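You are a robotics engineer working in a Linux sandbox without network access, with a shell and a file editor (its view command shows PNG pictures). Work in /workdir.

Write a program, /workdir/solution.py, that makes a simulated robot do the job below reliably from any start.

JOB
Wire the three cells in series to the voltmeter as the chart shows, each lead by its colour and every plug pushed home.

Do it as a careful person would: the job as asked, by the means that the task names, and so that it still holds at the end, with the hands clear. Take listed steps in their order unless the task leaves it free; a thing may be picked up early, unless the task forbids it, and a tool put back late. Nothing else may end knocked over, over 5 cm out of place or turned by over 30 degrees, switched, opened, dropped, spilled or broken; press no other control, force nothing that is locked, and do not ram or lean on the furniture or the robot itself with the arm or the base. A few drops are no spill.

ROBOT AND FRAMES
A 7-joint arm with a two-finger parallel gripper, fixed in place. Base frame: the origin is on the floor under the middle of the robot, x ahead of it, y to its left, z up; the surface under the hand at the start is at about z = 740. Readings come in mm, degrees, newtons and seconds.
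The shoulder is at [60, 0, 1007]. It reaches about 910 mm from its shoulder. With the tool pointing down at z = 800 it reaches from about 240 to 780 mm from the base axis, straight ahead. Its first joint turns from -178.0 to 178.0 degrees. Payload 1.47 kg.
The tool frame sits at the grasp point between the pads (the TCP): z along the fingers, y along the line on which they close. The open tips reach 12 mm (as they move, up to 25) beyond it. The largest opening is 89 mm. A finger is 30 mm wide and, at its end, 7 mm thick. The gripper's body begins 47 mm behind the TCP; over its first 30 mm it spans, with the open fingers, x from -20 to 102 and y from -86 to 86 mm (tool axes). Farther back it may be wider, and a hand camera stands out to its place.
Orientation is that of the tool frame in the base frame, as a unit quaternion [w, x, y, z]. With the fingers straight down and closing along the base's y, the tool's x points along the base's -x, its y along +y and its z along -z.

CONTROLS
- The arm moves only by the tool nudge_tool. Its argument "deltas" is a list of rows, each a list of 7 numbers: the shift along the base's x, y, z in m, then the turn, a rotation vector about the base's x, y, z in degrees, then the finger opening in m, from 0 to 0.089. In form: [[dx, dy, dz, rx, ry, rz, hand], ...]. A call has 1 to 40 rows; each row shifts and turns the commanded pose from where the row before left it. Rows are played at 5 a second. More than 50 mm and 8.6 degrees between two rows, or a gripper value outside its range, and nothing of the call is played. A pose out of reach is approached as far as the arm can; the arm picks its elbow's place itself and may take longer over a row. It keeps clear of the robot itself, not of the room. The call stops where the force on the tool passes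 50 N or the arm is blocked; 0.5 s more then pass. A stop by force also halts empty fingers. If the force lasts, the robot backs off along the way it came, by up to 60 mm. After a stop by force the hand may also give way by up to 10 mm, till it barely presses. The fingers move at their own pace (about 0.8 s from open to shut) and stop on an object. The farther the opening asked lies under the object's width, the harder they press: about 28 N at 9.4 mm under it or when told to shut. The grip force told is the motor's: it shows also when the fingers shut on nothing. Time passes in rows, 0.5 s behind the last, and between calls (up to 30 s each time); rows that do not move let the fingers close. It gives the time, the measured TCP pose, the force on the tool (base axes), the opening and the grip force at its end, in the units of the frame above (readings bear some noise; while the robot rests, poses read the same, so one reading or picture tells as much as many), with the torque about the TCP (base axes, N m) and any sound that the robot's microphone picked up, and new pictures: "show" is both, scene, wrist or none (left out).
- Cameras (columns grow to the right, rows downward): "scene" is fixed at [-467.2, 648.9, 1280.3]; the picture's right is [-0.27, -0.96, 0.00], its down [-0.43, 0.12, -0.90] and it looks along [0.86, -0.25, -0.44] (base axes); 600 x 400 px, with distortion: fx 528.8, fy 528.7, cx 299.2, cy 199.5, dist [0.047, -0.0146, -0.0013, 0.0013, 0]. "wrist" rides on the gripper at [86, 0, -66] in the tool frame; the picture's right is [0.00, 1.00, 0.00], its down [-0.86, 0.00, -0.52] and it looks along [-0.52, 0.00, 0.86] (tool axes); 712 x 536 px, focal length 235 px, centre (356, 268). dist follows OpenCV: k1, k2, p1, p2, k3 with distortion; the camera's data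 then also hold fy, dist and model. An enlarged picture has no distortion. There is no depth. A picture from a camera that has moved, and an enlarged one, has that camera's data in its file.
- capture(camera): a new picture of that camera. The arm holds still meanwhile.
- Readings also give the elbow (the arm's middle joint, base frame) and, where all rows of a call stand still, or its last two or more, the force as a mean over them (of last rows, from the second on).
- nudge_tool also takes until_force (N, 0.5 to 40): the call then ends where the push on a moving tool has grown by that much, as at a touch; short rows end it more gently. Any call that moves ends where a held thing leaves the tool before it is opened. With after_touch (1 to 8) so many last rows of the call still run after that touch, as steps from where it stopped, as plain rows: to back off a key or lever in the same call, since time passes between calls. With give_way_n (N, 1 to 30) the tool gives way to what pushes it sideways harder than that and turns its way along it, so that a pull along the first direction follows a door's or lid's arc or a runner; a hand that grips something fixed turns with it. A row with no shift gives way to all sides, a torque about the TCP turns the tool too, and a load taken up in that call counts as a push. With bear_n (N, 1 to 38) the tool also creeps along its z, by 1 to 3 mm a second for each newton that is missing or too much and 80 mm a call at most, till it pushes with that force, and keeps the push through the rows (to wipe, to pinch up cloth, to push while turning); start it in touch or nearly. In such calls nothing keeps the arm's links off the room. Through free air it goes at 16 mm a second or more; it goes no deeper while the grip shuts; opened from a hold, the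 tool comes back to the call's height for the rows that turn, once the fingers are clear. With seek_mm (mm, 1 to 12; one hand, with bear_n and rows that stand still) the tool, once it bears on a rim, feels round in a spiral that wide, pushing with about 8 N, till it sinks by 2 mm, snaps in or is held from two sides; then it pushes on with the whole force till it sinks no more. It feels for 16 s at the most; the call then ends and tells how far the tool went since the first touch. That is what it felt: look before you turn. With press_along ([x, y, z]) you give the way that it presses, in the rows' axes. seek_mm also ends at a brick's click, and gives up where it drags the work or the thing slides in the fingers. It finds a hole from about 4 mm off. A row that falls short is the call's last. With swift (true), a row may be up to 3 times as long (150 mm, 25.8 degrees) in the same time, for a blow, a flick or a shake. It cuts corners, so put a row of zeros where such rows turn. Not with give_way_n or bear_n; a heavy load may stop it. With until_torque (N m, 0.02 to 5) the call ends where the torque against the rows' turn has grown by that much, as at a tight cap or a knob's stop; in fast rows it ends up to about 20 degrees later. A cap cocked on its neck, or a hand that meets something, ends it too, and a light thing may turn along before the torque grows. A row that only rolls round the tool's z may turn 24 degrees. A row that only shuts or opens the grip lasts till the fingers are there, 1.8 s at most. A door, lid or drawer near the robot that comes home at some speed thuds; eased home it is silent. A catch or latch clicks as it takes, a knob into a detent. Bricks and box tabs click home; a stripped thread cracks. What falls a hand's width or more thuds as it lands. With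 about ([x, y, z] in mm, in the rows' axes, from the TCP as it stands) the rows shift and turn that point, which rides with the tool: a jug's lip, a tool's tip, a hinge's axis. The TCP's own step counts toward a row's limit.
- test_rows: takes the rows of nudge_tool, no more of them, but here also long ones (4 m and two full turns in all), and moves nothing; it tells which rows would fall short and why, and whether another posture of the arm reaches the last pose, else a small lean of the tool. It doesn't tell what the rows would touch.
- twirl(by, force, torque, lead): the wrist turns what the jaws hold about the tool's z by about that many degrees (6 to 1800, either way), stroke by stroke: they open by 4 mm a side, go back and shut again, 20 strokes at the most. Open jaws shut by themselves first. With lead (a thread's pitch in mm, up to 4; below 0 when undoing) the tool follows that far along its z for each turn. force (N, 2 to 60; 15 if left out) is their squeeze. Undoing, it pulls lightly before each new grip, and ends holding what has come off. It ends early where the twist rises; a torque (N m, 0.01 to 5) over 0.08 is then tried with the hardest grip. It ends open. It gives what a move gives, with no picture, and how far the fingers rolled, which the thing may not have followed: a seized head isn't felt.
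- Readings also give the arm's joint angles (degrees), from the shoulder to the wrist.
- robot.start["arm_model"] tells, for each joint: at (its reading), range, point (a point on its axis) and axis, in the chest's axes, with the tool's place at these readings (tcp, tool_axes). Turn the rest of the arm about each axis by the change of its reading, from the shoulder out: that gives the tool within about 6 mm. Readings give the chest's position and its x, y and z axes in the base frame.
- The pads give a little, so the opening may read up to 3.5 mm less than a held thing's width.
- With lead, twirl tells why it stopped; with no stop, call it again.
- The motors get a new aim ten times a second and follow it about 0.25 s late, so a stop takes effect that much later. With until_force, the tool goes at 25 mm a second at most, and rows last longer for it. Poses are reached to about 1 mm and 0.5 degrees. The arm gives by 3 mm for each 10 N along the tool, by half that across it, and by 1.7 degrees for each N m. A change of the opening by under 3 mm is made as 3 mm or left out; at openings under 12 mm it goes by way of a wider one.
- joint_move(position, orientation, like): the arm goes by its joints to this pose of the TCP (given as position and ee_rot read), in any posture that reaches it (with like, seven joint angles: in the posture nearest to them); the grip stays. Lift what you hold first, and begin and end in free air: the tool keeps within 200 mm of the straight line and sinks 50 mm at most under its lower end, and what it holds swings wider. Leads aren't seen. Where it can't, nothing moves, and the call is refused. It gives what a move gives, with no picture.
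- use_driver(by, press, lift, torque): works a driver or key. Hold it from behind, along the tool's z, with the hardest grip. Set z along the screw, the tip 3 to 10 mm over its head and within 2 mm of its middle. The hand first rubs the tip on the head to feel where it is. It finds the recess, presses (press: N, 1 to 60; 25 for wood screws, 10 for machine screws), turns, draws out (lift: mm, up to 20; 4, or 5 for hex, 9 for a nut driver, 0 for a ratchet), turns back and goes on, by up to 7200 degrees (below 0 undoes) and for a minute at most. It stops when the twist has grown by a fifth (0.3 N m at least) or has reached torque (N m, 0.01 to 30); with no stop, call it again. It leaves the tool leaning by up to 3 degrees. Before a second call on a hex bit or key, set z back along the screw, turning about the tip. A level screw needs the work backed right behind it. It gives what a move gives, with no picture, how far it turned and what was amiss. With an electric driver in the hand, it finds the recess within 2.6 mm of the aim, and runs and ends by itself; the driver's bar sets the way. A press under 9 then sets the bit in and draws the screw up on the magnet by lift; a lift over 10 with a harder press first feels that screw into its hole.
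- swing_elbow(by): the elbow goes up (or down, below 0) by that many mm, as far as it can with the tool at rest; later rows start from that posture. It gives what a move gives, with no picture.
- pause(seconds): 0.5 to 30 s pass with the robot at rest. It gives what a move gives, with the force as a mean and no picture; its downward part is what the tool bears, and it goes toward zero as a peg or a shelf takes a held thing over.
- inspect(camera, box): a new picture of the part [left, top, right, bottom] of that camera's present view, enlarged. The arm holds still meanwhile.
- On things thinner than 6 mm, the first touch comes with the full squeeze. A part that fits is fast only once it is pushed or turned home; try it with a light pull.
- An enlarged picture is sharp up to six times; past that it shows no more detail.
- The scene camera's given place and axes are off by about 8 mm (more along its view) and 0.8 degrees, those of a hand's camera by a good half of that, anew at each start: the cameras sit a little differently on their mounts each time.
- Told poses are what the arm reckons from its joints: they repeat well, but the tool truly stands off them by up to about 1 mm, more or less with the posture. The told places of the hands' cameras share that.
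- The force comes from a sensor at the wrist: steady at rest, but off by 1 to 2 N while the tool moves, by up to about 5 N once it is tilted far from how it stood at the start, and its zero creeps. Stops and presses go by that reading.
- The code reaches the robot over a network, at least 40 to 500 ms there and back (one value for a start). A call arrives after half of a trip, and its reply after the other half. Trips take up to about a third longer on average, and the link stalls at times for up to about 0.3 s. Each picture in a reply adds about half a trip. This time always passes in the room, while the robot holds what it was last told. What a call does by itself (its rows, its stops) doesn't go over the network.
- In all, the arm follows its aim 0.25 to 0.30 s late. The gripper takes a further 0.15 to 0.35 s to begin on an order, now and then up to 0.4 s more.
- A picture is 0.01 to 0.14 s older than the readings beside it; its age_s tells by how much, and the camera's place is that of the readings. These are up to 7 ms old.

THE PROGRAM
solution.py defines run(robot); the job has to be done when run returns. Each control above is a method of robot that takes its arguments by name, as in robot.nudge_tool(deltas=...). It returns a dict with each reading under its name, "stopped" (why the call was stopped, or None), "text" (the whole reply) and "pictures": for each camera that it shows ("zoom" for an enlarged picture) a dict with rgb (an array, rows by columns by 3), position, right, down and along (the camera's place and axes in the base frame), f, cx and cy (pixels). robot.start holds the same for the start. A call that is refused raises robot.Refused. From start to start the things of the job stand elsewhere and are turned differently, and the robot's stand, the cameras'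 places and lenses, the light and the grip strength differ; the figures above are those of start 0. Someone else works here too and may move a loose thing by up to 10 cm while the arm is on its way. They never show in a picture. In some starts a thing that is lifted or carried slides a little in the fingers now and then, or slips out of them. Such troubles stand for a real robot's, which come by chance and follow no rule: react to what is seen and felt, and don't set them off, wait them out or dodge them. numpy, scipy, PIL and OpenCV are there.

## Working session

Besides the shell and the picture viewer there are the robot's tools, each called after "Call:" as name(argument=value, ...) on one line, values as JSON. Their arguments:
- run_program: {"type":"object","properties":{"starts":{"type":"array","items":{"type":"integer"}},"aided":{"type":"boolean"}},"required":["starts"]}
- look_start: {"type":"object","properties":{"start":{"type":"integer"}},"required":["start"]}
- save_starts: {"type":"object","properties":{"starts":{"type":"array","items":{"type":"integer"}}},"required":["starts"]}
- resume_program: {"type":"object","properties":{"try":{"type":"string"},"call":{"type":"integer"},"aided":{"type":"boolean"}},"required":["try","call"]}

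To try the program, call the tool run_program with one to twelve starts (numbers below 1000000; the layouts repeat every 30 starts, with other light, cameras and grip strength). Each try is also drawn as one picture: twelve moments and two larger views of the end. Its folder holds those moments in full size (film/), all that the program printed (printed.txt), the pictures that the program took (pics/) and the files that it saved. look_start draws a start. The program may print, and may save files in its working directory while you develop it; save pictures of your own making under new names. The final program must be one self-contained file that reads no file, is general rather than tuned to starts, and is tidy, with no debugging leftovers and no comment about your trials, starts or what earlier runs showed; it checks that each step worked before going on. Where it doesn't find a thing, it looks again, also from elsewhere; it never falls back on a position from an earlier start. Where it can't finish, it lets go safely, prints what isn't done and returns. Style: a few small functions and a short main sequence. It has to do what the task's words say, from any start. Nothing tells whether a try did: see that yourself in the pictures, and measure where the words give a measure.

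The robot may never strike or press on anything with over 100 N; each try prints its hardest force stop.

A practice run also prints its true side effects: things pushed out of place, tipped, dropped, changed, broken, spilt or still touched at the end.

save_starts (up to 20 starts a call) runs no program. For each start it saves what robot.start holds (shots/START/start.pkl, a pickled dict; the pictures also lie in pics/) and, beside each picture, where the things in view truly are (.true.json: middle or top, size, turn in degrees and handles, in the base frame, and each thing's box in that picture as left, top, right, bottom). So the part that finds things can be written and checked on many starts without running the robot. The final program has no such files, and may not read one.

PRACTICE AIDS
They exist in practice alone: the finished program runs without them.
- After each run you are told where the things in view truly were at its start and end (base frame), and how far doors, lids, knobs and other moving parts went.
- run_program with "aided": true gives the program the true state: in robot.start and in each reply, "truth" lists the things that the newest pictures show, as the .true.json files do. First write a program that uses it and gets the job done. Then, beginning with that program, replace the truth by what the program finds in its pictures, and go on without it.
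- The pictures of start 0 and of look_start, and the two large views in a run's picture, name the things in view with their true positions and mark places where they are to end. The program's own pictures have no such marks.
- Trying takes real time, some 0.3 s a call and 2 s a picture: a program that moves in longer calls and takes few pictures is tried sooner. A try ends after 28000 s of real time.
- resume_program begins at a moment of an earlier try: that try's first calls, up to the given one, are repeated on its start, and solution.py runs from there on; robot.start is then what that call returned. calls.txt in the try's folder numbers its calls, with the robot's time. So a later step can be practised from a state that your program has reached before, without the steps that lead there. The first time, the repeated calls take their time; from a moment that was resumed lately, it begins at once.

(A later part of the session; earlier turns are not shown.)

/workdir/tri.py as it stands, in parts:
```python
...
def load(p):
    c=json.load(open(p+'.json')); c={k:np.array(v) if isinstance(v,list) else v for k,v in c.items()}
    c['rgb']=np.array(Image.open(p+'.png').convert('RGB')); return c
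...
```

Call:
run_program(starts=[0])

```text
start 0: the program ran to its end; ended at 26 s after 28 calls; force stops 0; side effects: none; picture: runs/009_start0/film.png
truly, at the start (base frame, mm): yellow test lead middle [314.0, 209.0, 743.0]; yellow banana plug middle [346.0, 304.0, 747.0], turned -55.0 degrees; yellow banana plug middle [414.0, 205.0, 747.0], turned -55.0 degrees; blue test lead middle [273.0, 392.0, 743.0]; blue banana plug middle [245.0, 488.0, 747.0], turned -20.0 degrees; blue banana plug middle [357.0, 446.0, 747.0], turned -20.0 degrees; red test lead middle [381.0, 344.0, 743.0]; red banana plug middle [414.0, 438.0, 747.0], turned -56.0 degrees; red banana plug middle [482.0, 339.0, 747.0], turned -56.0 degrees; black test lead middle [300.0, 319.0, 742.0]; black banana plug middle [188.0, 657.0, 747.0], turned -50.0 degrees; black banana plug middle [616.0, 154.0, 747.0], turned -50.0 degrees
truly, at the end (base frame, mm): yellow test lead middle [314.0, 209.0, 743.0]; yellow banana plug middle [346.0, 304.0, 747.0], turned -55.0 degrees; yellow banana plug middle [414.0, 205.0, 747.0], turned -55.0 degrees; blue test lead middle [273.0, 392.0, 743.0]; blue banana plug middle [245.0, 488.0, 747.0], turned -20.0 degrees; blue banana plug middle [357.0, 446.0, 747.0], turned -20.0 degrees; red test lead middle [381.0, 344.0, 743.0]; red banana plug middle [414.0, 438.0, 747.0], turned -56.0 degrees; red banana plug middle [482.0, 339.0, 747.0], turned -56.0 degrees; black test lead middle [300.0, 319.0, 742.0]; black banana plug middle [188.0, 657.0, 747.0], turned -50.0 degrees; black banana plug middle [616.0, 154.0, 747.0], turned -50.0 degrees; wiring chart middle [489.0, 728.0, 873.0], turned -51.0 degrees
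 23 (row 10: the arm would meet the robot's body; short by 0.0 mm and 5.0 degrees; another posture of the arm reaches the last pose)
1 420 t=18.2 err=[0. 0. 0.] rot=[0. 0. 0.] p=[296.8, 297.2, 1000.2] F=[-0.2, -0.4, 0.1] T=[0.05, -0.02, 0.01] o=88.9 g=0.0 J=[31.0, -29.9, 14.9, 142.2, 18.1, 55.2, 141.0] stop=None []
    would fall short: row 16, 17, 18, 19, 20, 21, 22, 23 (row 16: the arm would meet the robot's body; short by 0.0 mm and 7.0 degrees; another posture of the arm reaches the last pose)
1 500 t=19.6 err=[0. 0. 0.] rot=[0. 0. 0.] p=[353.6, 353.5, 999.6] F=[0.2, -0.2, -0.2] T=[0.04, 0.04, 0.02] o=88.9 g=0.1 J=[33.5, -12.7, 13.1, 128.6, 12.6, 51.4, 144.9] stop=None []
    would fall short: row 16, 17, 18, 19, 20, 21, 22, 23 (row 16: joint 7 at its end (1 is at the shoulder); short by 0.0 mm and 6.0 degrees; another posture of the arm reaches the last pose)
1 600 t=21.0 err=[0. 0. 0.] rot=[0. 0. 0.] p=[423.6, 424.3, 1000.1] F=[0.2, -0.5, -0.1] T=[0.07, 0.02, 0.02] o=88.9 g=0.0 J=[33.3, 6.6, 14.4, 108.0, 6.7, 52.7, 149.1] stop=None []
    would fall short: row 16, 17, 18, 19, 20, 21, 22, 23 (row 16: joint 7 at its end (1 is at the shoulder); short by 0.0 mm and 7.0 degrees; another posture of the arm reaches the last pose)
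1 700 t=23.0 err=[0. 0. 0.] rot=[0. 0. 0.] p=[494.6, 495.2, 1000.2] F=[0.4, -0.2, 0.3] T=[0.02, 0.06, 0.02] o=88.9 g=0.1 J=[68.7, 29.6, -30.2, 79.2, 24.8, 63.5, 139.2] stop=None []
    would fall short: row 14, 15, 16, 17, 18, 19, 20, 21, 22, 23 (row 14: joint 7 at its end (1 is at the shoulder); short by 0.0 mm and 4.0 degrees; another posture of the arm reaches the last pose)
1 780 t=24.2 err=[0. 0. 0.] rot=[0. 0. 0.] p=[494.5, 495.0, 1000.0] F=[0.2, -0.2, 0.2] T=[0.03, 0.03, 0.02] o=88.9 g=0.1 J=[68.6, 29.5, -30.1, 79.4, 24.8, 63.3, 139.2] stop=None []
    would fall short: row 12, 13, 14, 15, 16, 17, 18, 19, 20, 21, 22, 23 (row 12: joint 7 at its end (1 is at the shoulder); short by 0.0 mm and 3.0 degrees; no clear posture reaches the last pose from here; it does with the tool turned by [13.0, -7.0, 4.0] degrees about the base axes)
1 850 t=25.4 err=[0. 0. 0.] rot=[0. 0. 0.] p=[494.4, 495.2, 999.8] F=[0.2, 0.1, 0.1] T=[-0.01, 0.04, 0.01] o=88.9 g=0.0 J=[66.7, 29.0, -27.3, 79.4, 23.1, 62.9, 140.1] stop=None []
    would fall short: row 1, 2, 3, 4, 5, 6, 7, 8, 9, 10, 11, 12, 13, 14, 15, 16, 17, 18, 19, 20, 21, 22, 23 (row 1: the arm is stretched; short by 53.0 mm and 0.0 degrees; no clear posture reaches the last pose from here)
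```

```bash
cd /workdir; cat runs/009_start0/printed.txt | sed 's/err.*J=/J=/' | cut -c1-420 | head -70
```

```text
-1 350 t=2.2 J=[56.9, -43.1, 2.3, 151.1, -10.0, 61.3, -132.4] stop=None []
{'stopped': None, 'text': 'would fall short: row 19, 20, 21, 22, 23 (row 19: joint 7 at its end (1 is at the shoulder); short by 1.0 mm and 5.0 degrees; another posture of the arm reaches the last pose)', 'would fall short': 'row 19, 20, 21, 22, 23 (row 19: joint 7 at its end (1 is at the shoulder); short by 1.0 mm and 5.0 degrees; another posture of the arm reaches the last pose)', 'pictures': {}}
    would fall short: row 19, 20, 21, 22, 23 (row 19: joint 7 at its end (1 is at the shoulder); short by 1.0 mm and 5.0 degrees; another posture of the arm reaches the last pose)
-1 420 t=3.7 J=[55.4, -27.3, 0.8, 141.0, -11.4, 55.6, -133.3] stop=None []
    would fall short: row 19, 20, 21, 22, 23 (row 19: joint 7 at its end (1 is at the shoulder); short by 2.0 mm and 6.0 degrees; another posture of the arm reaches the last pose)
-1 500 t=5.0 J=[54.4, -11.4, -0.2, 127.2, -11.8, 53.1, -134.8] stop=None []
    would fall short: row 18, 19, 20, 21, 22, 23 (row 18: joint 7 at its end (1 is at the shoulder); short by 2.0 mm and 3.0 degrees; another posture of the arm reaches the last pose)
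-1 600 t=6.7 J=[53.0, 7.4, -0.6, 106.3, -11.0, 54.8, -137.2] stop=None []
    would fall short: row 17, 18, 19, 20, 21, 22, 23 (row 17: joint 7 at its end (1 is at the shoulder); short by 0.0 mm and 3.0 degrees; another posture of the arm reaches the last pose)
-1 700 t=8.3 J=[46.5, 27.8, 6.8, 78.0, -13.7, 63.0, -138.0] stop=None []
    would fall short: row 16, 17, 18, 19, 20, 21, 22, 23 (row 16: joint 7 at its end (1 is at the shoulder); short by 0.0 mm and 6.0 degrees; another posture of the arm reaches the last pose)
-1 780 t=9.3 J=[46.5, 27.7, 6.7, 78.2, -13.7, 62.8, -138.0] stop=None []
    would fall short: row 14, 15, 16, 17, 18, 19, 20, 21, 22, 23 (row 14: joint 7 at its end (1 is at the shoulder); short by 0.0 mm and 6.0 degrees; another posture of the arm reaches the last pose)
-1 850 t=10.3 J=[46.5, 27.7, 6.7, 78.3, -13.7, 62.8, -138.0] stop=None []
    would fall short: row 1, 2, 3, 4, 5, 6, 7, 8, 9, 10, 11, 12, 13, 14, 15, 16, 17, 18, 19, 20, 21, 22, 23 (row 1: the arm is stretched; short by 59.0 mm and 0.0 degrees; no clear posture reaches the last pose from here)
1 350 t=16.8 J=[33.6, -46.3, 12.2, 152.3, 18.9, 61.7, 140.9] stop=None []
    would fall short: row 10, 11, 12, 13, 14, 15, 16, 17, 18, 19, 20, 21, 22, 23 (row 10: the arm would meet the robot's body; short by 0.0 mm and 5.0 degrees; another posture of the arm reaches the last pose)
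1 420 t=18.2 J=[31.0, -29.9, 14.9, 142.2, 18.1, 55.2, 141.0] stop=None []
    would fall short: row 16, 17, 18, 19, 20, 21, 22, 23 (row 16: the arm would meet the robot's body; short by 0.0 mm and 7.0 degrees; another posture of the arm reaches the last pose)
1 500 t=19.6 J=[33.5, -12.7, 13.1, 128.6, 12.6, 51.4, 144.9] stop=None []
    would fall short: row 16, 17, 18, 19, 20, 21, 22, 23 (row 16: joint 7 at its end (1 is at the shoulder); short by 0.0 mm and 6.0 degrees; another posture of the arm reaches the last pose)
1 600 t=21.0 J=[33.3, 6.6, 14.4, 108.0, 6.7, 52.7, 149.1] stop=None []
    would fall short: row 16, 17, 18, 19, 20, 21, 22, 23 (row 16: joint 7 at its end (1 is at the shoulder); short by 0.0 mm and 7.0 degrees; another posture of the arm reaches the last pose)
1 700 t=23.0 J=[68.7, 29.6, -30.2, 79.2, 24.8, 63.5, 139.2] stop=None []
    would fall short: row 14, 15, 16, 17, 18, 19, 20, 21, 22, 23 (row 14: joint 7 at its end (1 is at the shoulder); short by 0.0 mm and 4.0 degrees; another posture of the arm reaches the last pose)
1 780 t=24.2 J=[68.6, 29.5, -30.1, 79.4, 24.8, 63.3, 139.2] stop=None []
    would fall short: row 12, 13, 14, 15, 16, 17, 18, 19, 20, 21, 22, 23 (row 12: joint 7 at its end (1 is at the shoulder); short by 0.0 mm and 3.0 degrees; no clear posture reaches the last pose from here; it does with the tool turned by [13.0, -7.0, 4.0] degrees about the base axes)
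1 850 t=25.4 J=[66.7, 29.0, -27.3, 79.4, 23.1, 62.9, 140.1] stop=None []
    would fall short: row 1, 2, 3, 4, 5, 6, 7, 8, 9, 10, 11, 12, 13, 14, 15, 16, 17, 18, 19, 20, 21, 22, 23 (row 1: the arm is stretched; short by 53.0 mm and 0.0 degrees; no clear posture reaches the last pose from here)
```

```bash
cd /workdir; mkdir -p src; cat > src/a_core.py <<'E'
"""Wires three cells in series to a voltmeter with four banana leads. Lengths in mm, angles in degrees."""
import cv2
import numpy as np
from scipy.optimize import least_squares, minimize
from scipy.spatial.transform import Rotation

UP = np.array([0.0, 0.0, 1.0])
BENCH = 740.0
SOCKET_Z = BENCH + 46
# Distance of each socket along the board from the first, as the chart orders them.
SOCKETS = {"Zn1": 0, "Cu1": 54, "Zn2": 140, "Cu2": 194, "Zn3": 280, "Cu3": 334, "V+": 435, "COM": 489}
CHART = {"yellow": ("Cu1", "Zn2"), "blue": ("Cu2", "Zn3"), "red": ("Cu3", "V+"), "black": ("Zn1", "COM")}


def heading(yaw):
    return np.array([np.cos(np.radians(yaw)), np.sin(np.radians(yaw)), 0.0])


def wrap(angle):
    return (angle + 180) % 360 - 180


def tool_axes(yaw, tilt):
    """Fingers down and leaning forward by tilt, the camera behind them."""
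    return Rotation.from_euler("ZY", [yaw, 180 - tilt], degrees=True).as_matrix()


class Board:
    """The row of sockets: u runs along it to the right, v into its face, h up from the bench."""

    def __init__(self, x, y, yaw):
        self.origin, self.yaw = np.array([x, y, BENCH]), yaw
        self.axes = np.array([heading(yaw - 90), heading(yaw), UP])

    def world(self, points):
        return self.origin + np.asarray(points, float) @ self.axes

    def local(self, points):
        return (np.asarray(points, float) - self.origin) @ self.axes.T

    def socket(self, name):
        return self.world([SOCKETS[name], 0, SOCKET_Z - BENCH])


class View:
    """A wrist picture with its camera; mount is the camera's turn and shift on its bracket."""

    def __init__(self, picture, mount=np.zeros(6), white=None):
        self.picture = picture
        told = np.array([picture["right"], picture["down"], picture["along"]], float)
        self.axes = Rotation.from_rotvec(mount[:3], degrees=True).as_matrix() @ told
        self.eye = np.array(picture["position"], float) + mount[3:] @ told
        self.f, self.centre = picture["f"], np.array([picture["cx"], picture["cy"]]) - 0.5
        self.white = white

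    def pixels(self, points):
        q = (np.asarray(points, float) - self.eye) @ self.axes.T
        return self.centre + self.f * q[..., :2] / np.maximum(q[..., 2:], 1e-3)

    def rays(self, pixels):
        q = (np.asarray(pixels, float) - self.centre) / self.f
        return q @ self.axes[:2] + self.axes[2]

    def on_level(self, pixels, z):
        rays = self.rays(pixels)
        return self.eye + rays * (z - self.eye[2]) / rays[..., 2:]

    def sample(self, image, points, outside=0):
        """The image's values at a grid of places."""
        at = np.clip(self.pixels(points), -1e4, 1e4).astype(np.float32)
        return cv2.remap(image, at, None, cv2.INTER_LINEAR, borderValue=(outside,) * 3)

    def balanced(self):
        """The picture with the bench as white (1, 1, 1)."""
        rgb = self.picture["rgb"].astype(np.float32)
        value = rgb.max(2)
        pale = (value > np.percentile(value, 65)) & (value - rgb.min(2) < 0.35 * value)
        return rgb / np.median(rgb[pale], 0).astype(np.float32)
E
cat > src/b_board.py <<'E'


def hues(rgb, low, high, saturation=0.45, value=0.25):
    hsv = cv2.cvtColor(rgb, cv2.COLOR_RGB2HSV)
    return ((hsv[..., 0] - low) % 360 < high - low) & (hsv[..., 1] > saturation) & (hsv[..., 2] > value)


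def spot_board(view):
    """The board's rough pose from its coloured discs, dark boxes and blue jars, or None."""
    rgb = view.balanced()
    discs = hues(rgb, -10, 25, value=0.55)
    maps = [cv2.GaussianBlur(m.astype(np.float32), (0, 0), 1.5)
            for m in (discs, rgb.max(2) < 0.5, hues(rgb, 195, 220), rgb.min(2) > 0.6)]
    marks = [[(SOCKETS[s], 0, 46) for s in ("Cu1", "Cu2", "Cu3", "V+")],
             [(u + du, 0, 46) for u in (0, 140, 280, 435) for du in (-20, 27, 74)],
             [(u, 25, 100) for u in (27, 167, 307)],
             [(u, -25, 0) for u in range(0, 500, 60)]]

    def score(pose):
        board = Board(*pose)
        return sum(w * view.sample(m, board.world(p)[None]).mean()
                   for w, m, p in zip((0.5, 0.2, 0.2, 0.1), maps, marks))

    _, _, stats, middles = cv2.connectedComponentsWithStats(discs.astype(np.uint8))
    places = view.on_level(middles[1:][stats[1:, 4] > 8], SOCKET_Z)
    guesses = []
    for a in places:
        for b in places:
            yaw = np.degrees(np.arctan2(*(b - a)[1::-1])) + 90
            if 80 < np.linalg.norm(b - a) < 400 and (a - view.eye) @ heading(yaw) > 0:
                guesses += [(*(a - SOCKETS[s] * heading(yaw - 90))[:2], yaw) for s in ("Cu1", "Cu2", "Cu3")]
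    if not guesses:
        return None
    best = minimize(lambda p: -score(p), max(guesses, key=score), method="Nelder-Mead",
                    options={"initial_simplex": max(guesses, key=score) + np.vstack([np.zeros(3), np.diag([4, 4, 1])])})
    spot_board.score = -best.fun
    return Board(*best.x) if -best.fun > 0.55 else None
E
cat > t_board.py <<'E'
import pickle,time
exec(open('src/a_core.py').read()+open('src/b_board.py').read())
from PIL import Image
ims=[]
for s in range(30):
    d=pickle.load(open(f'shots/{s}/start.pkl','rb')); v=View(d['pictures']['wrist']); t=time.time()
    b=spot_board(v)
    print(s,round(spot_board.score,2),b and (b.origin.round(),round(wrap(b.yaw),1),b.socket('COM').round()),round(time.time()-t,2))
    im=v.picture['rgb'].copy()
    if b:
        for k in SOCKETS: cv2.circle(im,tuple(v.pixels(b.socket(k)).round().astype(int).tolist()),3,(0,255,0),1)
    ims.append(cv2.resize(im[60:420,200:712],None,fx=.6,fy=.6,interpolation=cv2.INTER_AREA))
Image.fromarray(np.vstack([np.hstack(ims[i:i+6]) for i in range(0,30,6)])).save('v/a.png')
E
python3 t_board.py
```

```text
0 0.76 (array([230., 660., 740.]), np.float64(44.8), array([575., 313., 786.])) 0.12
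1 0.94 (array([348., 621., 740.]), np.float64(44.7), array([692., 273., 786.])) 0.11
2 0.8 (array([387., 575., 740.]), np.float64(45.2), array([734., 231., 786.])) 0.11
3 0.93 (array([317., 573., 740.]), np.float64(46.1), array([669., 234., 786.])) 0.11
4 0.87 (array([354., 608., 740.]), np.float64(44.5), array([697., 260., 786.])) 0.1
5 1.0 (array([303., 648., 740.]), np.float64(44.3), array([645., 298., 786.])) 0.1
6 0.73 (array([349., 544., 740.]), np.float64(44.9), array([694., 198., 786.])) 0.11
7 0.93 (array([314., 648., 740.]), np.float64(44.8), array([658., 301., 786.])) 0.1
8 0.58 (array([317., 511., 740.]), np.float64(45.3), array([665., 167., 786.])) 0.1
9 0.72 (array([242., 580., 740.]), np.float64(44.6), array([586., 232., 786.])) 0.11
10 0.73 (array([240., 566., 740.]), np.float64(45.8), array([591., 224., 786.])) 0.11
11 0.93 (array([397., 578., 740.]), np.float64(44.4), array([740., 229., 786.])) 0.1
12 0.87 (array([343., 537., 740.]), np.float64(45.7), array([693., 195., 786.])) 0.1
13 0.96 (array([270., 551., 740.]), np.float64(44.6), array([613., 203., 786.])) 0.11
14 0.93 (array([342., 625., 740.]), np.float64(45.4), array([690., 281., 786.])) 0.11
15 0.76 (array([415., 545., 740.]), np.float64(42.7), array([747., 186., 786.])) 0.09
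16 0.64 (array([352., 623., 740.]), np.float64(44.5), array([695., 275., 786.])) 0.1
17 0.53 None 0.1
18 0.76 (array([243., 649., 740.]), np.float64(45.4), array([591., 306., 786.])) 0.12
19 0.94 (array([360., 540., 740.]), np.float64(44.7), array([704., 192., 786.])) 0.1
20 0.94 (array([314., 648., 740.]), np.float64(44.9), array([659., 302., 786.])) 0.12
21 0.74 (array([274., 683., 740.]), np.float64(45.3), array([622., 339., 786.])) 0.11
22 0.53 None 0.11
23 0.75 (array([282., 546., 740.]), np.float64(45.7), array([632., 205., 786.])) 0.12
24 0.71 (array([315., 582., 740.]), np.float64(44.8), array([659., 235., 786.])) 0.11
25 0.91 (array([348., 621., 740.]), np.float64(44.1), array([688., 269., 786.])) 0.1
26 0.83 (array([249., 577., 740.]), np.float64(44.1), array([589., 226., 786.])) 0.11
27 0.9 (array([246., 582., 740.]), np.float64(44.8), array([590., 235., 786.])) 0.1
28 0.92 (array([347., 548., 740.]), np.float64(44.4), array([689., 199., 786.])) 0.11
29 0.77 (array([234., 578., 740.]), np.float64(45.4), array([582., 234., 786.])) 0.1
```

View /workdir/v/a.png

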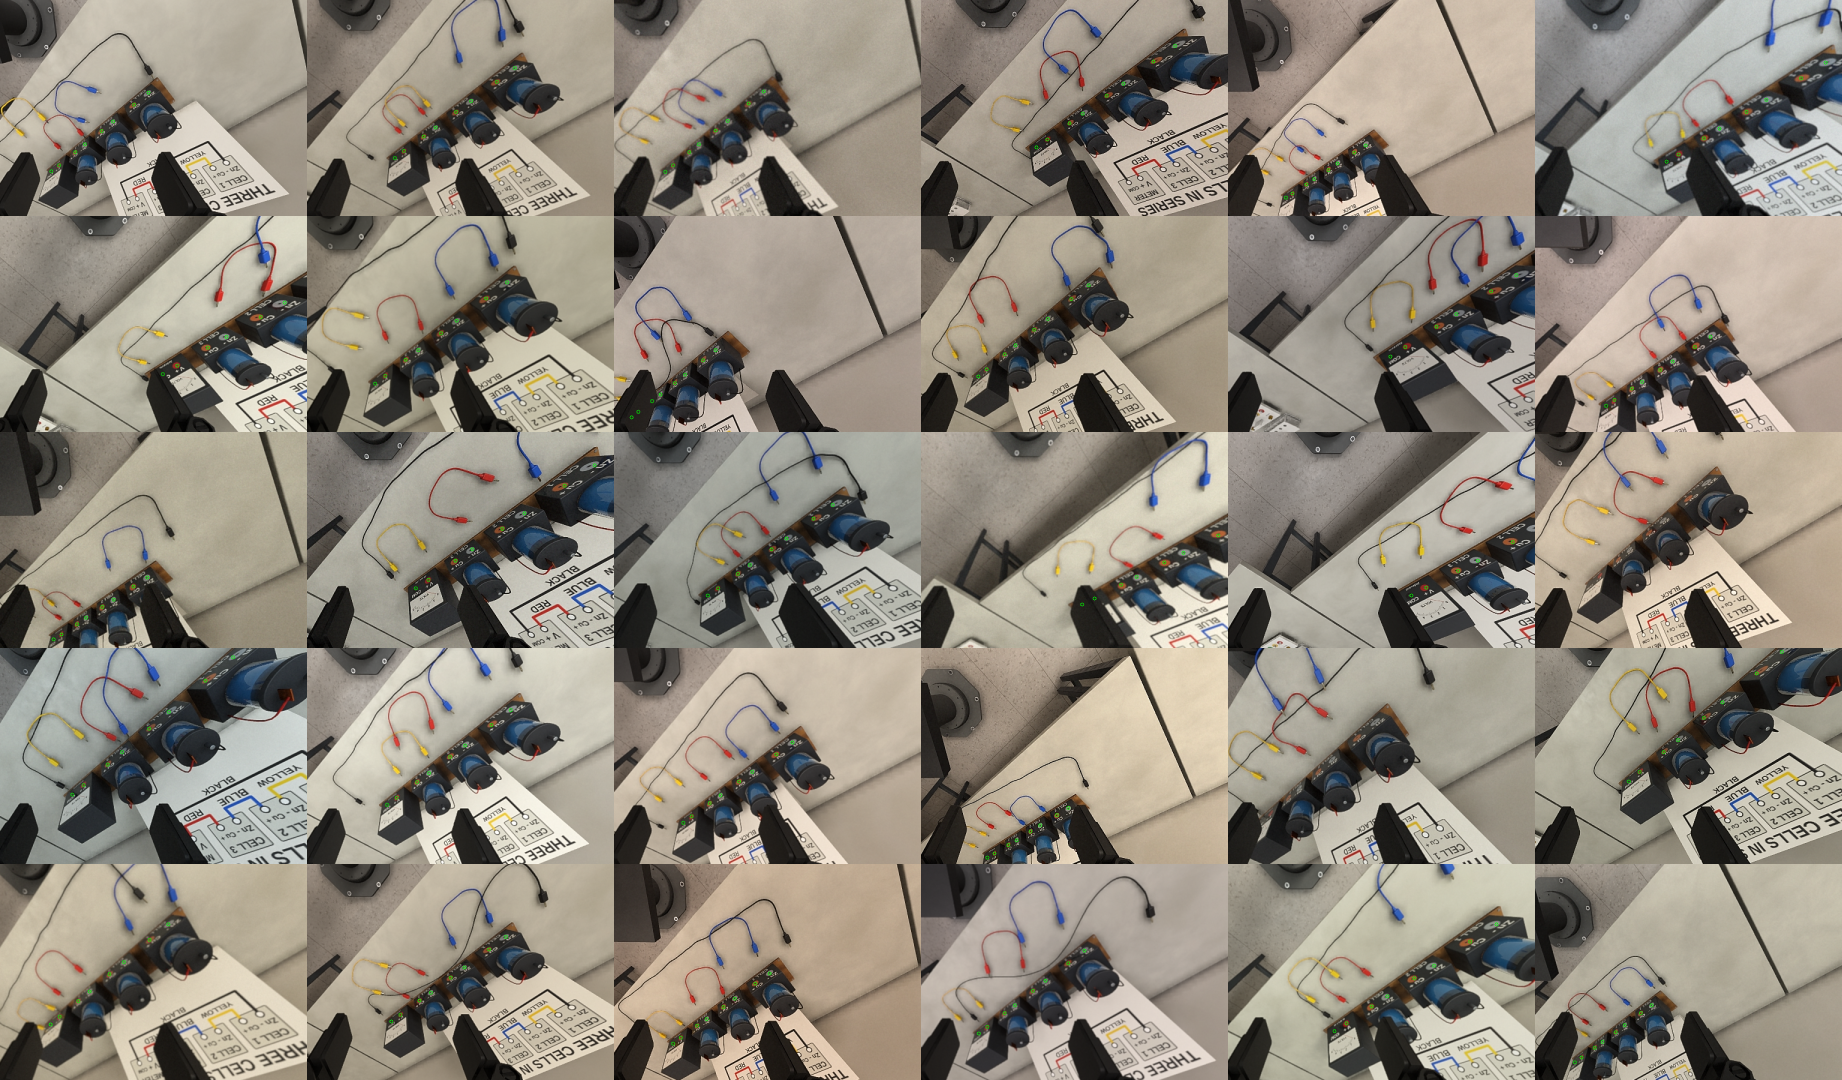

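```bash
cd /workdir; cat > src/c_arm.py <<'E'


SHOULDER = np.array([60.0, 0.0, 1007.0])


def bearing(place):
    return np.degrees(np.arctan2(place[1] - SHOULDER[1], place[0] - SHOULDER[0]))


class Arm:
    """Keeps the commanded pose as (place, yaw, tilt); the yaw isn't wrapped, as the wrist can't turn for ever."""

    def __init__(self, robot):
        self.robot, self.reply, self.mount = robot, robot.start, np.zeros(6)
        self.hand = robot.start["opening"]
        self.place, self.axes = self.measured()
        yaw = np.degrees(np.arctan2(-self.axes[1, 0], -self.axes[0, 0]))
        by_wrist = bearing(self.place) - 180 - robot.start["joint angles"][6]
        self.yaw, self.tilt = by_wrist + wrap(yaw - by_wrist), 0.0

    def measured(self):
        w, x, y, z = self.reply["ee_rot"]
        return np.array(self.reply["position"], float), Rotation.from_quat([x, y, z, w]).as_matrix()

    def rows(self, poses, step):
        rows, (place, yaw, tilt), axes = [], (self.place, self.yaw, self.tilt), self.axes
        for to_place, to_yaw, to_tilt in poses:
            n = int(max(np.linalg.norm(to_place - place) / step, np.hypot(to_yaw - yaw, to_tilt - tilt) / 7.5)) + 1
            for k in np.arange(1, n + 1) / n:
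                to_axes = tool_axes(yaw + k * (to_yaw - yaw), tilt + k * (to_tilt - tilt))
                turn = Rotation.from_matrix(to_axes @ axes.T).as_rotvec(degrees=True)
                rows.append([*((to_place - place) / n / 1000), *turn, self.hand / 1000])
                axes = to_axes
            place, yaw, tilt = to_place, to_yaw, to_tilt
        return rows

    def go(self, *poses, hand=None, step=35, **options):
        """Moves through the poses; tells whether it got there."""
        self.hand = self.hand if hand is None else hand
        rows = self.rows(poses, step)
        for i in range(0, len(rows), 40):
            self.reply = self.robot.nudge_tool(deltas=rows[i:i + 40], **options)
            if self.reply["stopped"]:
                return False
        self.place, self.yaw, self.tilt = poses[-1]
        self.axes = tool_axes(self.yaw, self.tilt)
        return True

    def look(self, box=None):
        if box is None:
            return View(self.robot.capture(camera="wrist")["pictures"]["wrist"], self.mount)
        return View(self.robot.inspect(camera="wrist", box=[int(b) for b in box])["pictures"]["zoom"], self.mount)
E
cat src/a_core.py src/b_board.py src/c_arm.py - > solution.py <<'E'
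import pickle
def run(robot):
    arm=Arm(robot); log=[]
    v=View(robot.start['pictures']['wrist'])
    b=spot_board(v)
    k=arm.yaw+wrap(b.yaw-arm.yaw)
    def snap(tag,box=None):
        v=arm.look(box); log.append((tag,v.picture,{a:arm.reply[a] for a in arm.reply if a not in('pictures','text')})); return v
    for tag,p,dy,t,h in [('A',(245,-150,260),0,0,89),('B',(90,-130,120),28,20,89),('D',(245,-120,90),0,30,89),('C',(400,-130,120),-28,20,89),('E',(400,-150,200),-10,5,89),('F',(90,-150,200),10,5,89),('G',(245,-190,200),0,15,22)]:
        ok=arm.go((b.world(p),k+dy,t),hand=h)
        print(tag,ok,arm.reply['stopped'],arm.reply['joint angles'],np.round(arm.measured()[0]-arm.place,1))
        snap(tag)
        if tag=='A':
            snap('A1',(100,20,400,300)); snap('A2',(312,20,612,300))
    snap('G1',(296,260,416,350))
    pickle.dump((log,(*b.origin[:2],b.yaw)),open('log.pkl','wb'))
E
sed -i 's/> 0.55 else None/> 0.45 else None/' src/b_board.py solution.py
```

```text
(no output)
```

Call:
run_program(starts=[0,2,5,10,15,17,22,25], aided=true)

```text
start 0: the program ran to its end; ended at 15 s after 17 calls; force stops 0; side effects: none; picture: runs/010_start0/film.png
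truly, at the start (base frame, mm): yellow test lead middle [314.0, 209.0, 743.0]; yellow banana plug middle [346.0, 304.0, 747.0], turned -55.0 degrees; yellow banana plug middle [414.0, 205.0, 747.0], turned -55.0 degrees; blue test lead middle [273.0, 392.0, 743.0]; blue banana plug middle [245.0, 488.0, 747.0], turned -20.0 degrees; blue banana plug middle [357.0, 446.0, 747.0], turned -20.0 degrees; red test lead middle [381.0, 344.0, 743.0]; red banana plug middle [414.0, 438.0, 747.0], turned -56.0 degrees; red banana plug middle [482.0, 339.0, 747.0], turned -56.0 degrees; black test lead middle [300.0, 319.0, 742.0]; black banana plug middle [188.0, 657.0, 747.0], turned -50.0 degrees; black banana plug middle [616.0, 154.0, 747.0], turned -50.0 degrees
truly, at the end (base frame, mm): yellow test lead middle [314.0, 209.0, 743.0]; yellow banana plug middle [346.0, 304.0, 747.0], turned -55.0 degrees; yellow banana plug middle [414.0, 205.0, 747.0], turned -55.0 degrees; blue test lead middle [273.0, 392.0, 743.0]; blue banana plug middle [245.0, 488.0, 747.0], turned -20.0 degrees; blue banana plug middle [357.0, 446.0, 747.0], turned -20.0 degrees; red test lead middle [381.0, 344.0, 743.0]; red banana plug middle [414.0, 438.0, 747.0], turned -56.0 degrees; red banana plug middle [482.0, 339.0, 747.0], turned -56.0 degrees; black test lead middle [300.0, 319.0, 742.0]; black banana plug middle [188.0, 657.0, 747.0], turned -50.0 degrees; black banana plug middle [616.0, 154.0, 747.0], turned -50.0 degrees; wiring chart middle [489.0, 728.0, 873.0], turned -51.0 degrees
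A True None [65.6, -5.7, -7.2, 117.6, -0.6, 67.9, -166.1] [-1.2 -0.4  0.3]
B True None [72.0, 8.7, 2.3, 133.2, -3.3, 18.4, -175.7] [-0.4  0.   0.7]
D True None [84.3, 7.9, -34.2, 144.3, -61.5, -1.1, -111.4] [-0.6  0.5  0.6]
C True None [70.6, -1.9, -31.9, 144.7, -25.2, 19.9, -135.8] [-1.2 -0.3  0.5]
E True None [73.4, -9.4, -34.1, 131.2, -7.3, 51.8, -171.1] [-0.7 -0.3  0.1]
F True None [88.2, 5.2, -12.3, 116.6, -0.9, 53.8, -158.4] [-0.6 -0.4  0.6]
G True None [82.9, -20.9, -21.3, 145.5, -18.2, 41.1, -150.6] [-0.9 -0.5  0. ]

start 2: the program ran to its end; ended at 18 s after 17 calls; force stops 0; side effects: none; picture: runs/010_start2/film.png
truly, at the start (base frame, mm): yellow test lead middle [505.0, 128.0, 744.0]; yellow banana plug middle [495.0, 228.0, 747.0], turned -31.0 degrees; yellow banana plug middle [598.0, 167.0, 747.0], turned -31.0 degrees; blue test lead middle [413.0, 354.0, 744.0]; blue banana plug middle [401.0, 452.0, 747.0], turned -32.0 degrees; blue banana plug middle [510.0, 393.0, 747.0], turned -33.0 degrees; red test lead middle [438.0, 297.0, 746.0]; red banana plug middle [418.0, 395.0, 748.0], turned -25.0 degrees; red banana plug middle [527.0, 345.0, 747.0], turned -26.0 degrees; black test lead middle [440.0, 290.0, 742.0]; black banana plug middle [353.0, 636.0, 747.0], turned -54.0 degrees; black banana plug middle [745.0, 106.0, 747.0], turned -53.0 degrees
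truly, at the end (base frame, mm): yellow test lead middle [505.0, 128.0, 744.0]; yellow banana plug middle [495.0, 228.0, 747.0], turned -31.0 degrees; yellow banana plug middle [598.0, 167.0, 747.0], turned -31.0 degrees; blue test lead middle [413.0, 354.0, 744.0]; blue banana plug middle [401.0, 452.0, 747.0], turned -32.0 degrees; blue banana plug middle [510.0, 393.0, 747.0], turned -33.0 degrees; red test lead middle [438.0, 297.0, 746.0]; red banana plug middle [418.0, 395.0, 748.0], turned -25.0 degrees; red banana plug middle [527.0, 345.0, 747.0], turned -26.0 degrees; black test lead middle [440.0, 290.0, 742.0]; black banana plug middle [353.0, 636.0, 747.0], turned -54.0 degrees; black banana plug middle [745.0, 106.0, 747.0], turned -53.0 degrees; wiring chart middle [723.0, 553.0, 873.0], turned -40.0 degrees
A True None [-34.1, 53.2, 101.7, 103.1, -51.6, 91.5, -151.8] [-0.1 -0.1 -0.1]
B True None [-27.4, 65.3, 90.2, 127.4, -79.6, 57.6, -151.8] [-0.8  0.5  0.5]
D True None [-45.6, 65.9, 83.7, 132.3, -99.7, 47.7, -129.1] [-0.2  0.5  0.3]
C True None [-50.8, 61.3, 86.2, 119.6, -82.9, 60.2, -126.4] [-0.6  0.1  0.4]
E True None [-46.7, 59.6, 94.9, 104.3, -61.2, 82.4, -156.9] [-0.3  0.5  0.2]
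F True None [-21.2, 54.0, 97.9, 114.7, -57.1, 77.8, -141.4] [-0.3  0.9  0.1]
G True None [-54.9, 62.5, 108.1, 131.7, -66.7, 71.9, -143.8] [0.6 1.1 0.5]

start 5: the program ran to its end; ended at 17 s after 17 calls; force stops 0; side effects: none; picture: runs/010_start5/film.png
truly, at the start (base frame, mm): yellow test lead middle [510.0, 271.0, 745.0]; yellow banana plug middle [564.0, 355.0, 747.0], turned -71.0 degrees; yellow banana plug middle [607.0, 243.0, 747.0], turned -69.0 degrees; blue test lead middle [174.0, 541.0, 743.0]; blue banana plug middle [229.0, 625.0, 747.0], turned -68.0 degrees; blue banana plug middle [270.0, 516.0, 747.0], turned -69.0 degrees; red test lead middle [417.0, 378.0, 743.0]; red banana plug middle [432.0, 477.0, 747.0], turned -45.0 degrees; red banana plug middle [517.0, 392.0, 747.0], turned -45.0 degrees; black test lead middle [406.0, 389.0, 744.0]; black banana plug middle [282.0, 739.0, 747.0], turned -32.0 degrees; black banana plug middle [734.0, 278.0, 747.0], turned -39.0 degrees
truly, at the end (base frame, mm): yellow test lead middle [510.0, 271.0, 745.0]; yellow banana plug middle [564.0, 355.0, 747.0], turned -71.0 degrees; yellow banana plug middle [607.0, 243.0, 747.0], turned -69.0 degrees; blue test lead middle [174.0, 541.0, 743.0]; blue banana plug middle [229.0, 625.0, 747.0], turned -68.0 degrees; blue banana plug middle [270.0, 516.0, 747.0], turned -69.0 degrees; red test lead middle [417.0, 378.0, 743.0]; red banana plug middle [432.0, 477.0, 747.0], turned -45.0 degrees; red banana plug middle [517.0, 392.0, 747.0], turned -45.0 degrees; black test lead middle [406.0, 389.0, 744.0]; black banana plug middle [282.0, 739.0, 747.0], turned -32.0 degrees; black banana plug middle [734.0,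 278.0, 747.0], turned -39.0 degrees; wiring chart middle [643.0, 621.0, 873.0], turned -44.0 degrees
A True None [76.8, 1.0, -26.9, 110.4, 0.5, 68.9, -174.5] [-0.4  0.   0. ]
B True None [0.3, 27.1, 65.9, 127.0, -46.8, 28.1, -153.5] [ 0.2 -0.   1.1]
D True None [5.4, 15.5, 36.8, 135.8, -76.9, 6.5, -110.8] [-0.1 -0.6  0.3]
C True None [-15.5, 10.0, 47.4, 134.4, -32.9, 22.4, -137.3] [-0.  -1.3  0.2]
E True None [-45.8, 8.5, 79.6, 120.7, -10.1, 53.2, -175.4] [-0.1 -0.7  0. ]
F True None [0.5, 22.6, 74.7, 112.8, -27.5, 59.1, -147.0] [-0.1 -0.7 -0.1]
G True None [-62.0, 30.7, 117.6, 138.4, -41.6, 48.3, -142.7] [-1.6 -1.4  0.8]

start 10: the program ran to its end; ended at 18 s after 17 calls; force stops 0; side effects: none; picture: runs/010_start10/film.png
truly, at the start (base frame, mm): yellow test lead middle [400.0, 199.0, 743.0]; yellow banana plug middle [462.0, 278.0, 747.0], turned -75.0 degrees; yellow banana plug middle [494.0, 162.0, 747.0], turned -75.0 degrees; blue test lead middle [262.0, 369.0, 744.0]; blue banana plug middle [271.0, 469.0, 747.0], turned -42.0 degrees; blue banana plug middle [360.0, 388.0, 747.0], turned -42.0 degrees; red test lead middle [274.0, 320.0, 743.0]; red banana plug middle [316.0, 411.0, 747.0], turned -61.0 degrees; red banana plug middle [375.0, 306.0, 747.0], turned -61.0 degrees; black test lead middle [251.0, 290.0, 742.0]; black banana plug middle [92.0, 608.0, 747.0], turned -41.0 degrees; black banana plug middle [587.0, 171.0, 747.0], turned -41.0 degrees
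truly, at the end (base frame, mm): yellow test lead middle [400.0, 199.0, 743.0]; yellow banana plug middle [462.0, 278.0, 747.0], turned -75.0 degrees; blue test lead middle [262.0, 369.0, 744.0]; blue banana plug middle [271.0, 469.0, 747.0], turned -42.0 degrees; blue banana plug middle [360.0, 388.0, 747.0], turned -42.0 degrees; red test lead middle [274.0, 320.0, 743.0]; red banana plug middle [316.0, 411.0, 747.0], turned -61.0 degrees; red banana plug middle [375.0, 306.0, 747.0], turned -61.0 degrees; black test lead middle [251.0, 290.0, 742.0]; black banana plug middle [92.0, 608.0, 747.0], turned -41.0 degrees
A True None [-61.0, -90.0, 51.3, 122.0, 66.8, 121.9, 124.2] [-0.1 -0.1  0.3]
B True None [-30.0, -108.0, 69.2, 143.3, 101.4, 107.4, 123.9] [  8.8 -11.9  13.4]
D True None [-30.0, -108.0, 69.3, 143.3, 101.6, 107.3, 123.9] [-108.7   89.7   43. ]
C True None [-52.3, -97.0, 63.6, 140.5, 84.3, 110.2, 126.9] [-109.2   88.9   43. ]
E True None [-63.5, -79.8, 58.2, 120.6, 62.5, 122.2, 107.9] [-108.8   89.    43.6]
F True None [-58.9, -104.6, 38.0, 101.1, 107.6, 153.4, 139.2] [-110.1   88.7   42.7]
G True None [-58.2, -111.8, 35.9, 129.5, 82.8, 149.6, 113.3] [-109.4   88.7   42.7]

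start 15: the program ran to its end; ended at 18 s after 17 calls; force stops 0; side effects: none; picture: runs/010_start15/film.png
truly, at the start (base frame, mm): yellow test lead middle [532.0, 130.0, 743.0]; yellow banana plug middle [606.0, 199.0, 747.0], turned -84.0 degrees; yellow banana plug middle [619.0, 79.0, 747.0], turned -84.0 degrees; blue test lead middle [282.0, 325.0, 746.0]; blue banana plug middle [327.0, 417.0, 747.0], turned -61.0 degrees; blue banana plug middle [379.0, 310.0, 747.0], turned -61.0 degrees; red test lead middle [504.0, 282.0, 743.0]; red banana plug middle [481.0, 380.0, 747.0], turned -23.0 degrees; red banana plug middle [592.0, 332.0, 747.0], turned -23.0 degrees; black test lead middle [413.0, 188.0, 742.0]; black banana plug middle [281.0, 519.0, 747.0], turned -46.0 degrees; black banana plug middle [737.0, 43.0, 747.0], turned -46.0 degrees
truly, at the end (base frame, mm): yellow test lead middle [532.0, 130.0, 743.0]; yellow banana plug middle [606.0, 199.0, 747.0], turned -84.0 degrees; yellow banana plug middle [619.0, 79.0, 747.0], turned -84.0 degrees; blue test lead middle [282.0, 325.0, 746.0]; blue banana plug middle [327.0, 417.0, 747.0], turned -61.0 degrees; blue banana plug middle [379.0, 310.0, 747.0], turned -61.0 degrees; red test lead middle [504.0, 282.0, 743.0]; red banana plug middle [481.0, 380.0, 747.0], turned -23.0 degrees; red banana plug middle [592.0, 332.0, 747.0], turned -23.0 degrees; black test lead middle [413.0, 188.0, 742.0]; black banana plug middle [281.0, 519.0, 747.0], turned -46.0 degrees; black banana plug middle [737.0, 43.0, 747.0], turned -46.0 degrees
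A True None [-16.4, 4.2, 50.6, 108.3, -3.6, 69.4, 172.7] [ 0.   0.6 -0.2]
B True None [-5.4, 10.7, 54.0, 135.9, -2.6, 19.7, 158.2] [-0.3 -0.5 -0.3]
D True None [5.7, 13.5, 28.0, 142.2, 11.2, -3.8, 157.4] [-0.4 -0.8 -0.8]
C True None [35.8, 14.5, -18.3, 126.4, 9.1, 20.0, 176.1] [-0.8 -0.6 -0.5]
E True None [31.8, 11.0, -17.2, 109.8, 5.6, 55.0, 159.1] [-0.9 -0.8 -0.1]
F True None [131.7, 43.6, -96.1, 118.4, 48.7, 69.7, 143.7] [-1.4 -0.5 -0.8]
G True None [131.6, 40.2, -109.7, 134.6, 53.6, 57.6, 129.1] [-0.7 -0.4 -0.3]

start 17: the program ran to its end; ended at 18 s after 17 calls; force stops 0; side effects: none; picture: runs/010_start17/film.png
truly, at the start (base frame, mm): yellow test lead middle [380.0, 239.0, 743.0]; yellow banana plug middle [360.0, 340.0, 747.0], turned -23.0 degrees; yellow banana plug middle [466.0, 285.0, 747.0], turned -21.0 degrees; blue test lead middle [183.0, 399.0, 746.0]; blue banana plug middle [204.0, 498.0, 747.0], turned -48.0 degrees; blue banana plug middle [283.0, 408.0, 747.0], turned -47.0 degrees; red test lead middle [310.0, 405.0, 743.0]; red banana plug middle [277.0, 500.0, 747.0], turned -18.0 degrees; red banana plug middle [392.0, 463.0, 747.0], turned -18.0 degrees; black test lead middle [291.0, 291.0, 742.0]; black banana plug middle [166.0, 628.0, 747.0], turned -46.0 degrees; black banana plug middle [619.0, 148.0, 747.0], turned -47.0 degrees
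truly, at the end (base frame, mm): yellow test lead middle [380.0, 239.0, 743.0]; yellow banana plug middle [360.0, 340.0, 747.0], turned -23.0 degrees; yellow banana plug middle [466.0, 285.0, 747.0], turned -21.0 degrees; blue test lead middle [183.0, 399.0, 746.0]; blue banana plug middle [204.0, 498.0, 747.0], turned -48.0 degrees; blue banana plug middle [283.0, 408.0, 747.0], turned -47.0 degrees; red test lead middle [310.0, 405.0, 743.0]; red banana plug middle [277.0, 500.0, 747.0], turned -18.0 degrees; red banana plug middle [392.0, 463.0, 747.0], turned -18.0 degrees; black test lead middle [291.0, 291.0, 742.0]; black banana plug middle [166.0, 628.0, 747.0], turned -46.0 degrees; black banana plug middle [619.0, 148.0, 747.0], turned -47.0 degrees; wiring chart middle [635.0, 581.0, 873.0], turned -49.0 degrees
A True None [52.6, -6.8, -1.8, 118.9, -0.1, 67.9, -173.9] [-0.1 -0.4  0.4]
B True None [175.7, -16.9, -109.7, 136.1, -36.1, 21.7, -158.2] [-0.5  0.1  0.4]
D True None [160.6, -14.4, -119.0, 142.1, -87.2, 8.8, -102.5] [-0.3 -1.4  0.7]
C True None [123.2, -18.3, -92.9, 140.2, -52.2, 27.7, -124.9] [-0.3 -1.3  0.4]
E True None [116.6, -33.6, -76.8, 126.7, -38.2, 62.0, -155.4] [-0.1 -0.4  0. ]
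F True None [164.3, -15.9, -89.7, 121.5, -21.5, 55.6, -148.8] [-0.8 -0.7  0.4]
G True None [112.7, -39.3, -55.7, 144.6, -46.1, 53.1, -138.2] [-0.4 -1.3  0.8]

start 22: the program ran to its end; ended at 17 s after 17 calls; force stops 0; side effects: none; picture: runs/010_start22/film.png
truly, at the start (base frame, mm): yellow test lead middle [396.0, 143.0, 744.0]; yellow banana plug middle [396.0, 244.0, 747.0], turned -36.0 degrees; yellow banana plug middle [493.0, 173.0, 747.0], turned -37.0 degrees; blue test lead middle [182.0, 286.0, 743.0]; blue banana plug middle [224.0, 376.0, 747.0], turned -62.0 degrees; blue banana plug middle [282.0, 272.0, 747.0], turned -61.0 degrees; red test lead middle [313.0, 289.0, 745.0]; red banana plug middle [300.0, 385.0, 747.0], turned -31.0 degrees; red banana plug middle [402.0, 324.0, 747.0], turned -31.0 degrees; black test lead middle [337.0, 290.0, 742.0]; black banana plug middle [227.0, 628.0, 747.0], turned -50.0 degrees; black banana plug middle [650.0, 122.0, 747.0], turned -50.0 degrees; wiring chart middle [634.0, 545.0, 873.0], turned -45.0 degrees
truly, at the end (base frame, mm): yellow test lead middle [396.0, 143.0, 744.0]; yellow banana plug middle [396.0, 244.0, 747.0], turned -36.0 degrees; yellow banana plug middle [493.0, 173.0, 747.0], turned -37.0 degrees; blue test lead middle [182.0, 286.0, 743.0]; blue banana plug middle [224.0, 376.0, 747.0], turned -62.0 degrees; blue banana plug middle [282.0, 272.0, 747.0], turned -61.0 degrees; red test lead middle [313.0, 289.0, 745.0]; red banana plug middle [300.0, 385.0, 747.0], turned -31.0 degrees; red banana plug middle [402.0, 324.0, 747.0], turned -31.0 degrees; black test lead middle [337.0, 290.0, 742.0]; black banana plug middle [227.0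, 628.0, 747.0], turned -50.0 degrees; black banana plug middle [650.0, 122.0, 747.0], turned -50.0 degrees
A True None [87.5, -23.0, -45.7, 126.8, -17.1, 70.7, -175.4] [-1.1  0.1 -0.4]
B True None [118.3, -20.4, -68.5, 152.2, -32.9, 19.9, -175.6] [-0.2  0.2  0.5]
D True None [122.2, -5.5, -100.4, 157.1, -48.9, -8.7, -154.6] [ 0.  -0.5  0.9]
C True None [104.2, -18.3, -91.7, 142.4, -44.8, 22.2, -148.4] [-0.2 -0.3  0.1]
E True None [101.3, -36.1, -76.7, 126.6, -39.2, 62.7, -171.0] [0.1 0.8 0.9]
F True None [121.2, -30.4, -57.8, 137.3, -31.5, 58.7, -152.5] [-0.2  0.1  0.4]
G True None [91.0, -53.4, -53.3, 151.6, -48.8, 58.8, -155.0] [-0.5 -0.5  0.1]

start 25: the program ran to its end; ended at 17 s after 17 calls; force stops 0; side effects: none; picture: runs/010_start25/film.png
truly, at the start (base frame, mm): yellow test lead middle [493.0, 154.0, 743.0]; yellow banana plug middle [457.0, 248.0, 747.0], turned -16.0 degrees; yellow banana plug middle [573.0, 216.0, 747.0], turned -16.0 degrees; blue test lead middle [272.0, 481.0, 743.0]; blue banana plug middle [304.0, 576.0, 747.0], turned -56.0 degrees; blue banana plug middle [372.0, 477.0, 747.0], turned -56.0 degrees; red test lead middle [502.0, 287.0, 743.0]; red banana plug middle [486.0, 386.0, 747.0], turned -27.0 degrees; red banana plug middle [593.0, 331.0, 747.0], turned -27.0 degrees; black test lead middle [418.0, 443.0, 744.0]; black banana plug middle [250.0, 712.0, 747.0], turned -50.0 degrees; black banana plug middle [677.0, 208.0, 747.0], turned -50.0 degrees
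truly, at the end (base frame, mm): yellow test lead middle [493.0, 154.0, 743.0]; yellow banana plug middle [457.0, 248.0, 747.0], turned -16.0 degrees; yellow banana plug middle [573.0, 216.0, 747.0], turned -16.0 degrees; blue test lead middle [272.0, 481.0, 743.0]; blue banana plug middle [304.0, 576.0, 747.0], turned -56.0 degrees; blue banana plug middle [372.0, 477.0, 747.0], turned -56.0 degrees; red test lead middle [502.0, 287.0, 743.0]; red banana plug middle [486.0, 386.0, 747.0], turned -27.0 degrees; red banana plug middle [593.0, 331.0, 747.0], turned -27.0 degrees; black test lead middle [418.0, 443.0, 744.0]; black banana plug middle [250.0, 712.0, 747.0], turned -50.0 degrees; black banana plug middle [677.0, 208.0, 747.0], turned -50.0 degrees
A True None [149.9, -47.0, -80.0, 105.4, -46.2, 86.6, -146.3] [-1.2  0.4  0.1]
B True None [163.0, -56.7, -94.5, 124.7, -75.5, 51.6, -144.8] [-0.5 -0.   0.1]
D True None [143.5, -52.7, -100.1, 133.6, -98.2, 40.1, -115.8] [-0.6 -0.6  0. ]
C True None [132.7, -48.7, -96.5, 125.0, -76.2, 52.1, -118.8] [-1.1 -0.5  0.6]
E True None [132.6, -50.9, -85.7, 111.9, -54.3, 74.9, -151.1] [-0.6 -0.4  0.5]
F True None [168.2, -44.8, -88.5, 112.2, -50.3, 71.7, -137.8] [-0.1 -0.8  0.4]
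G True None [128.1, -52.4, -70.8, 134.4, -61.3, 64.8, -136.6] [-1.6 -0.6  0.9]
```

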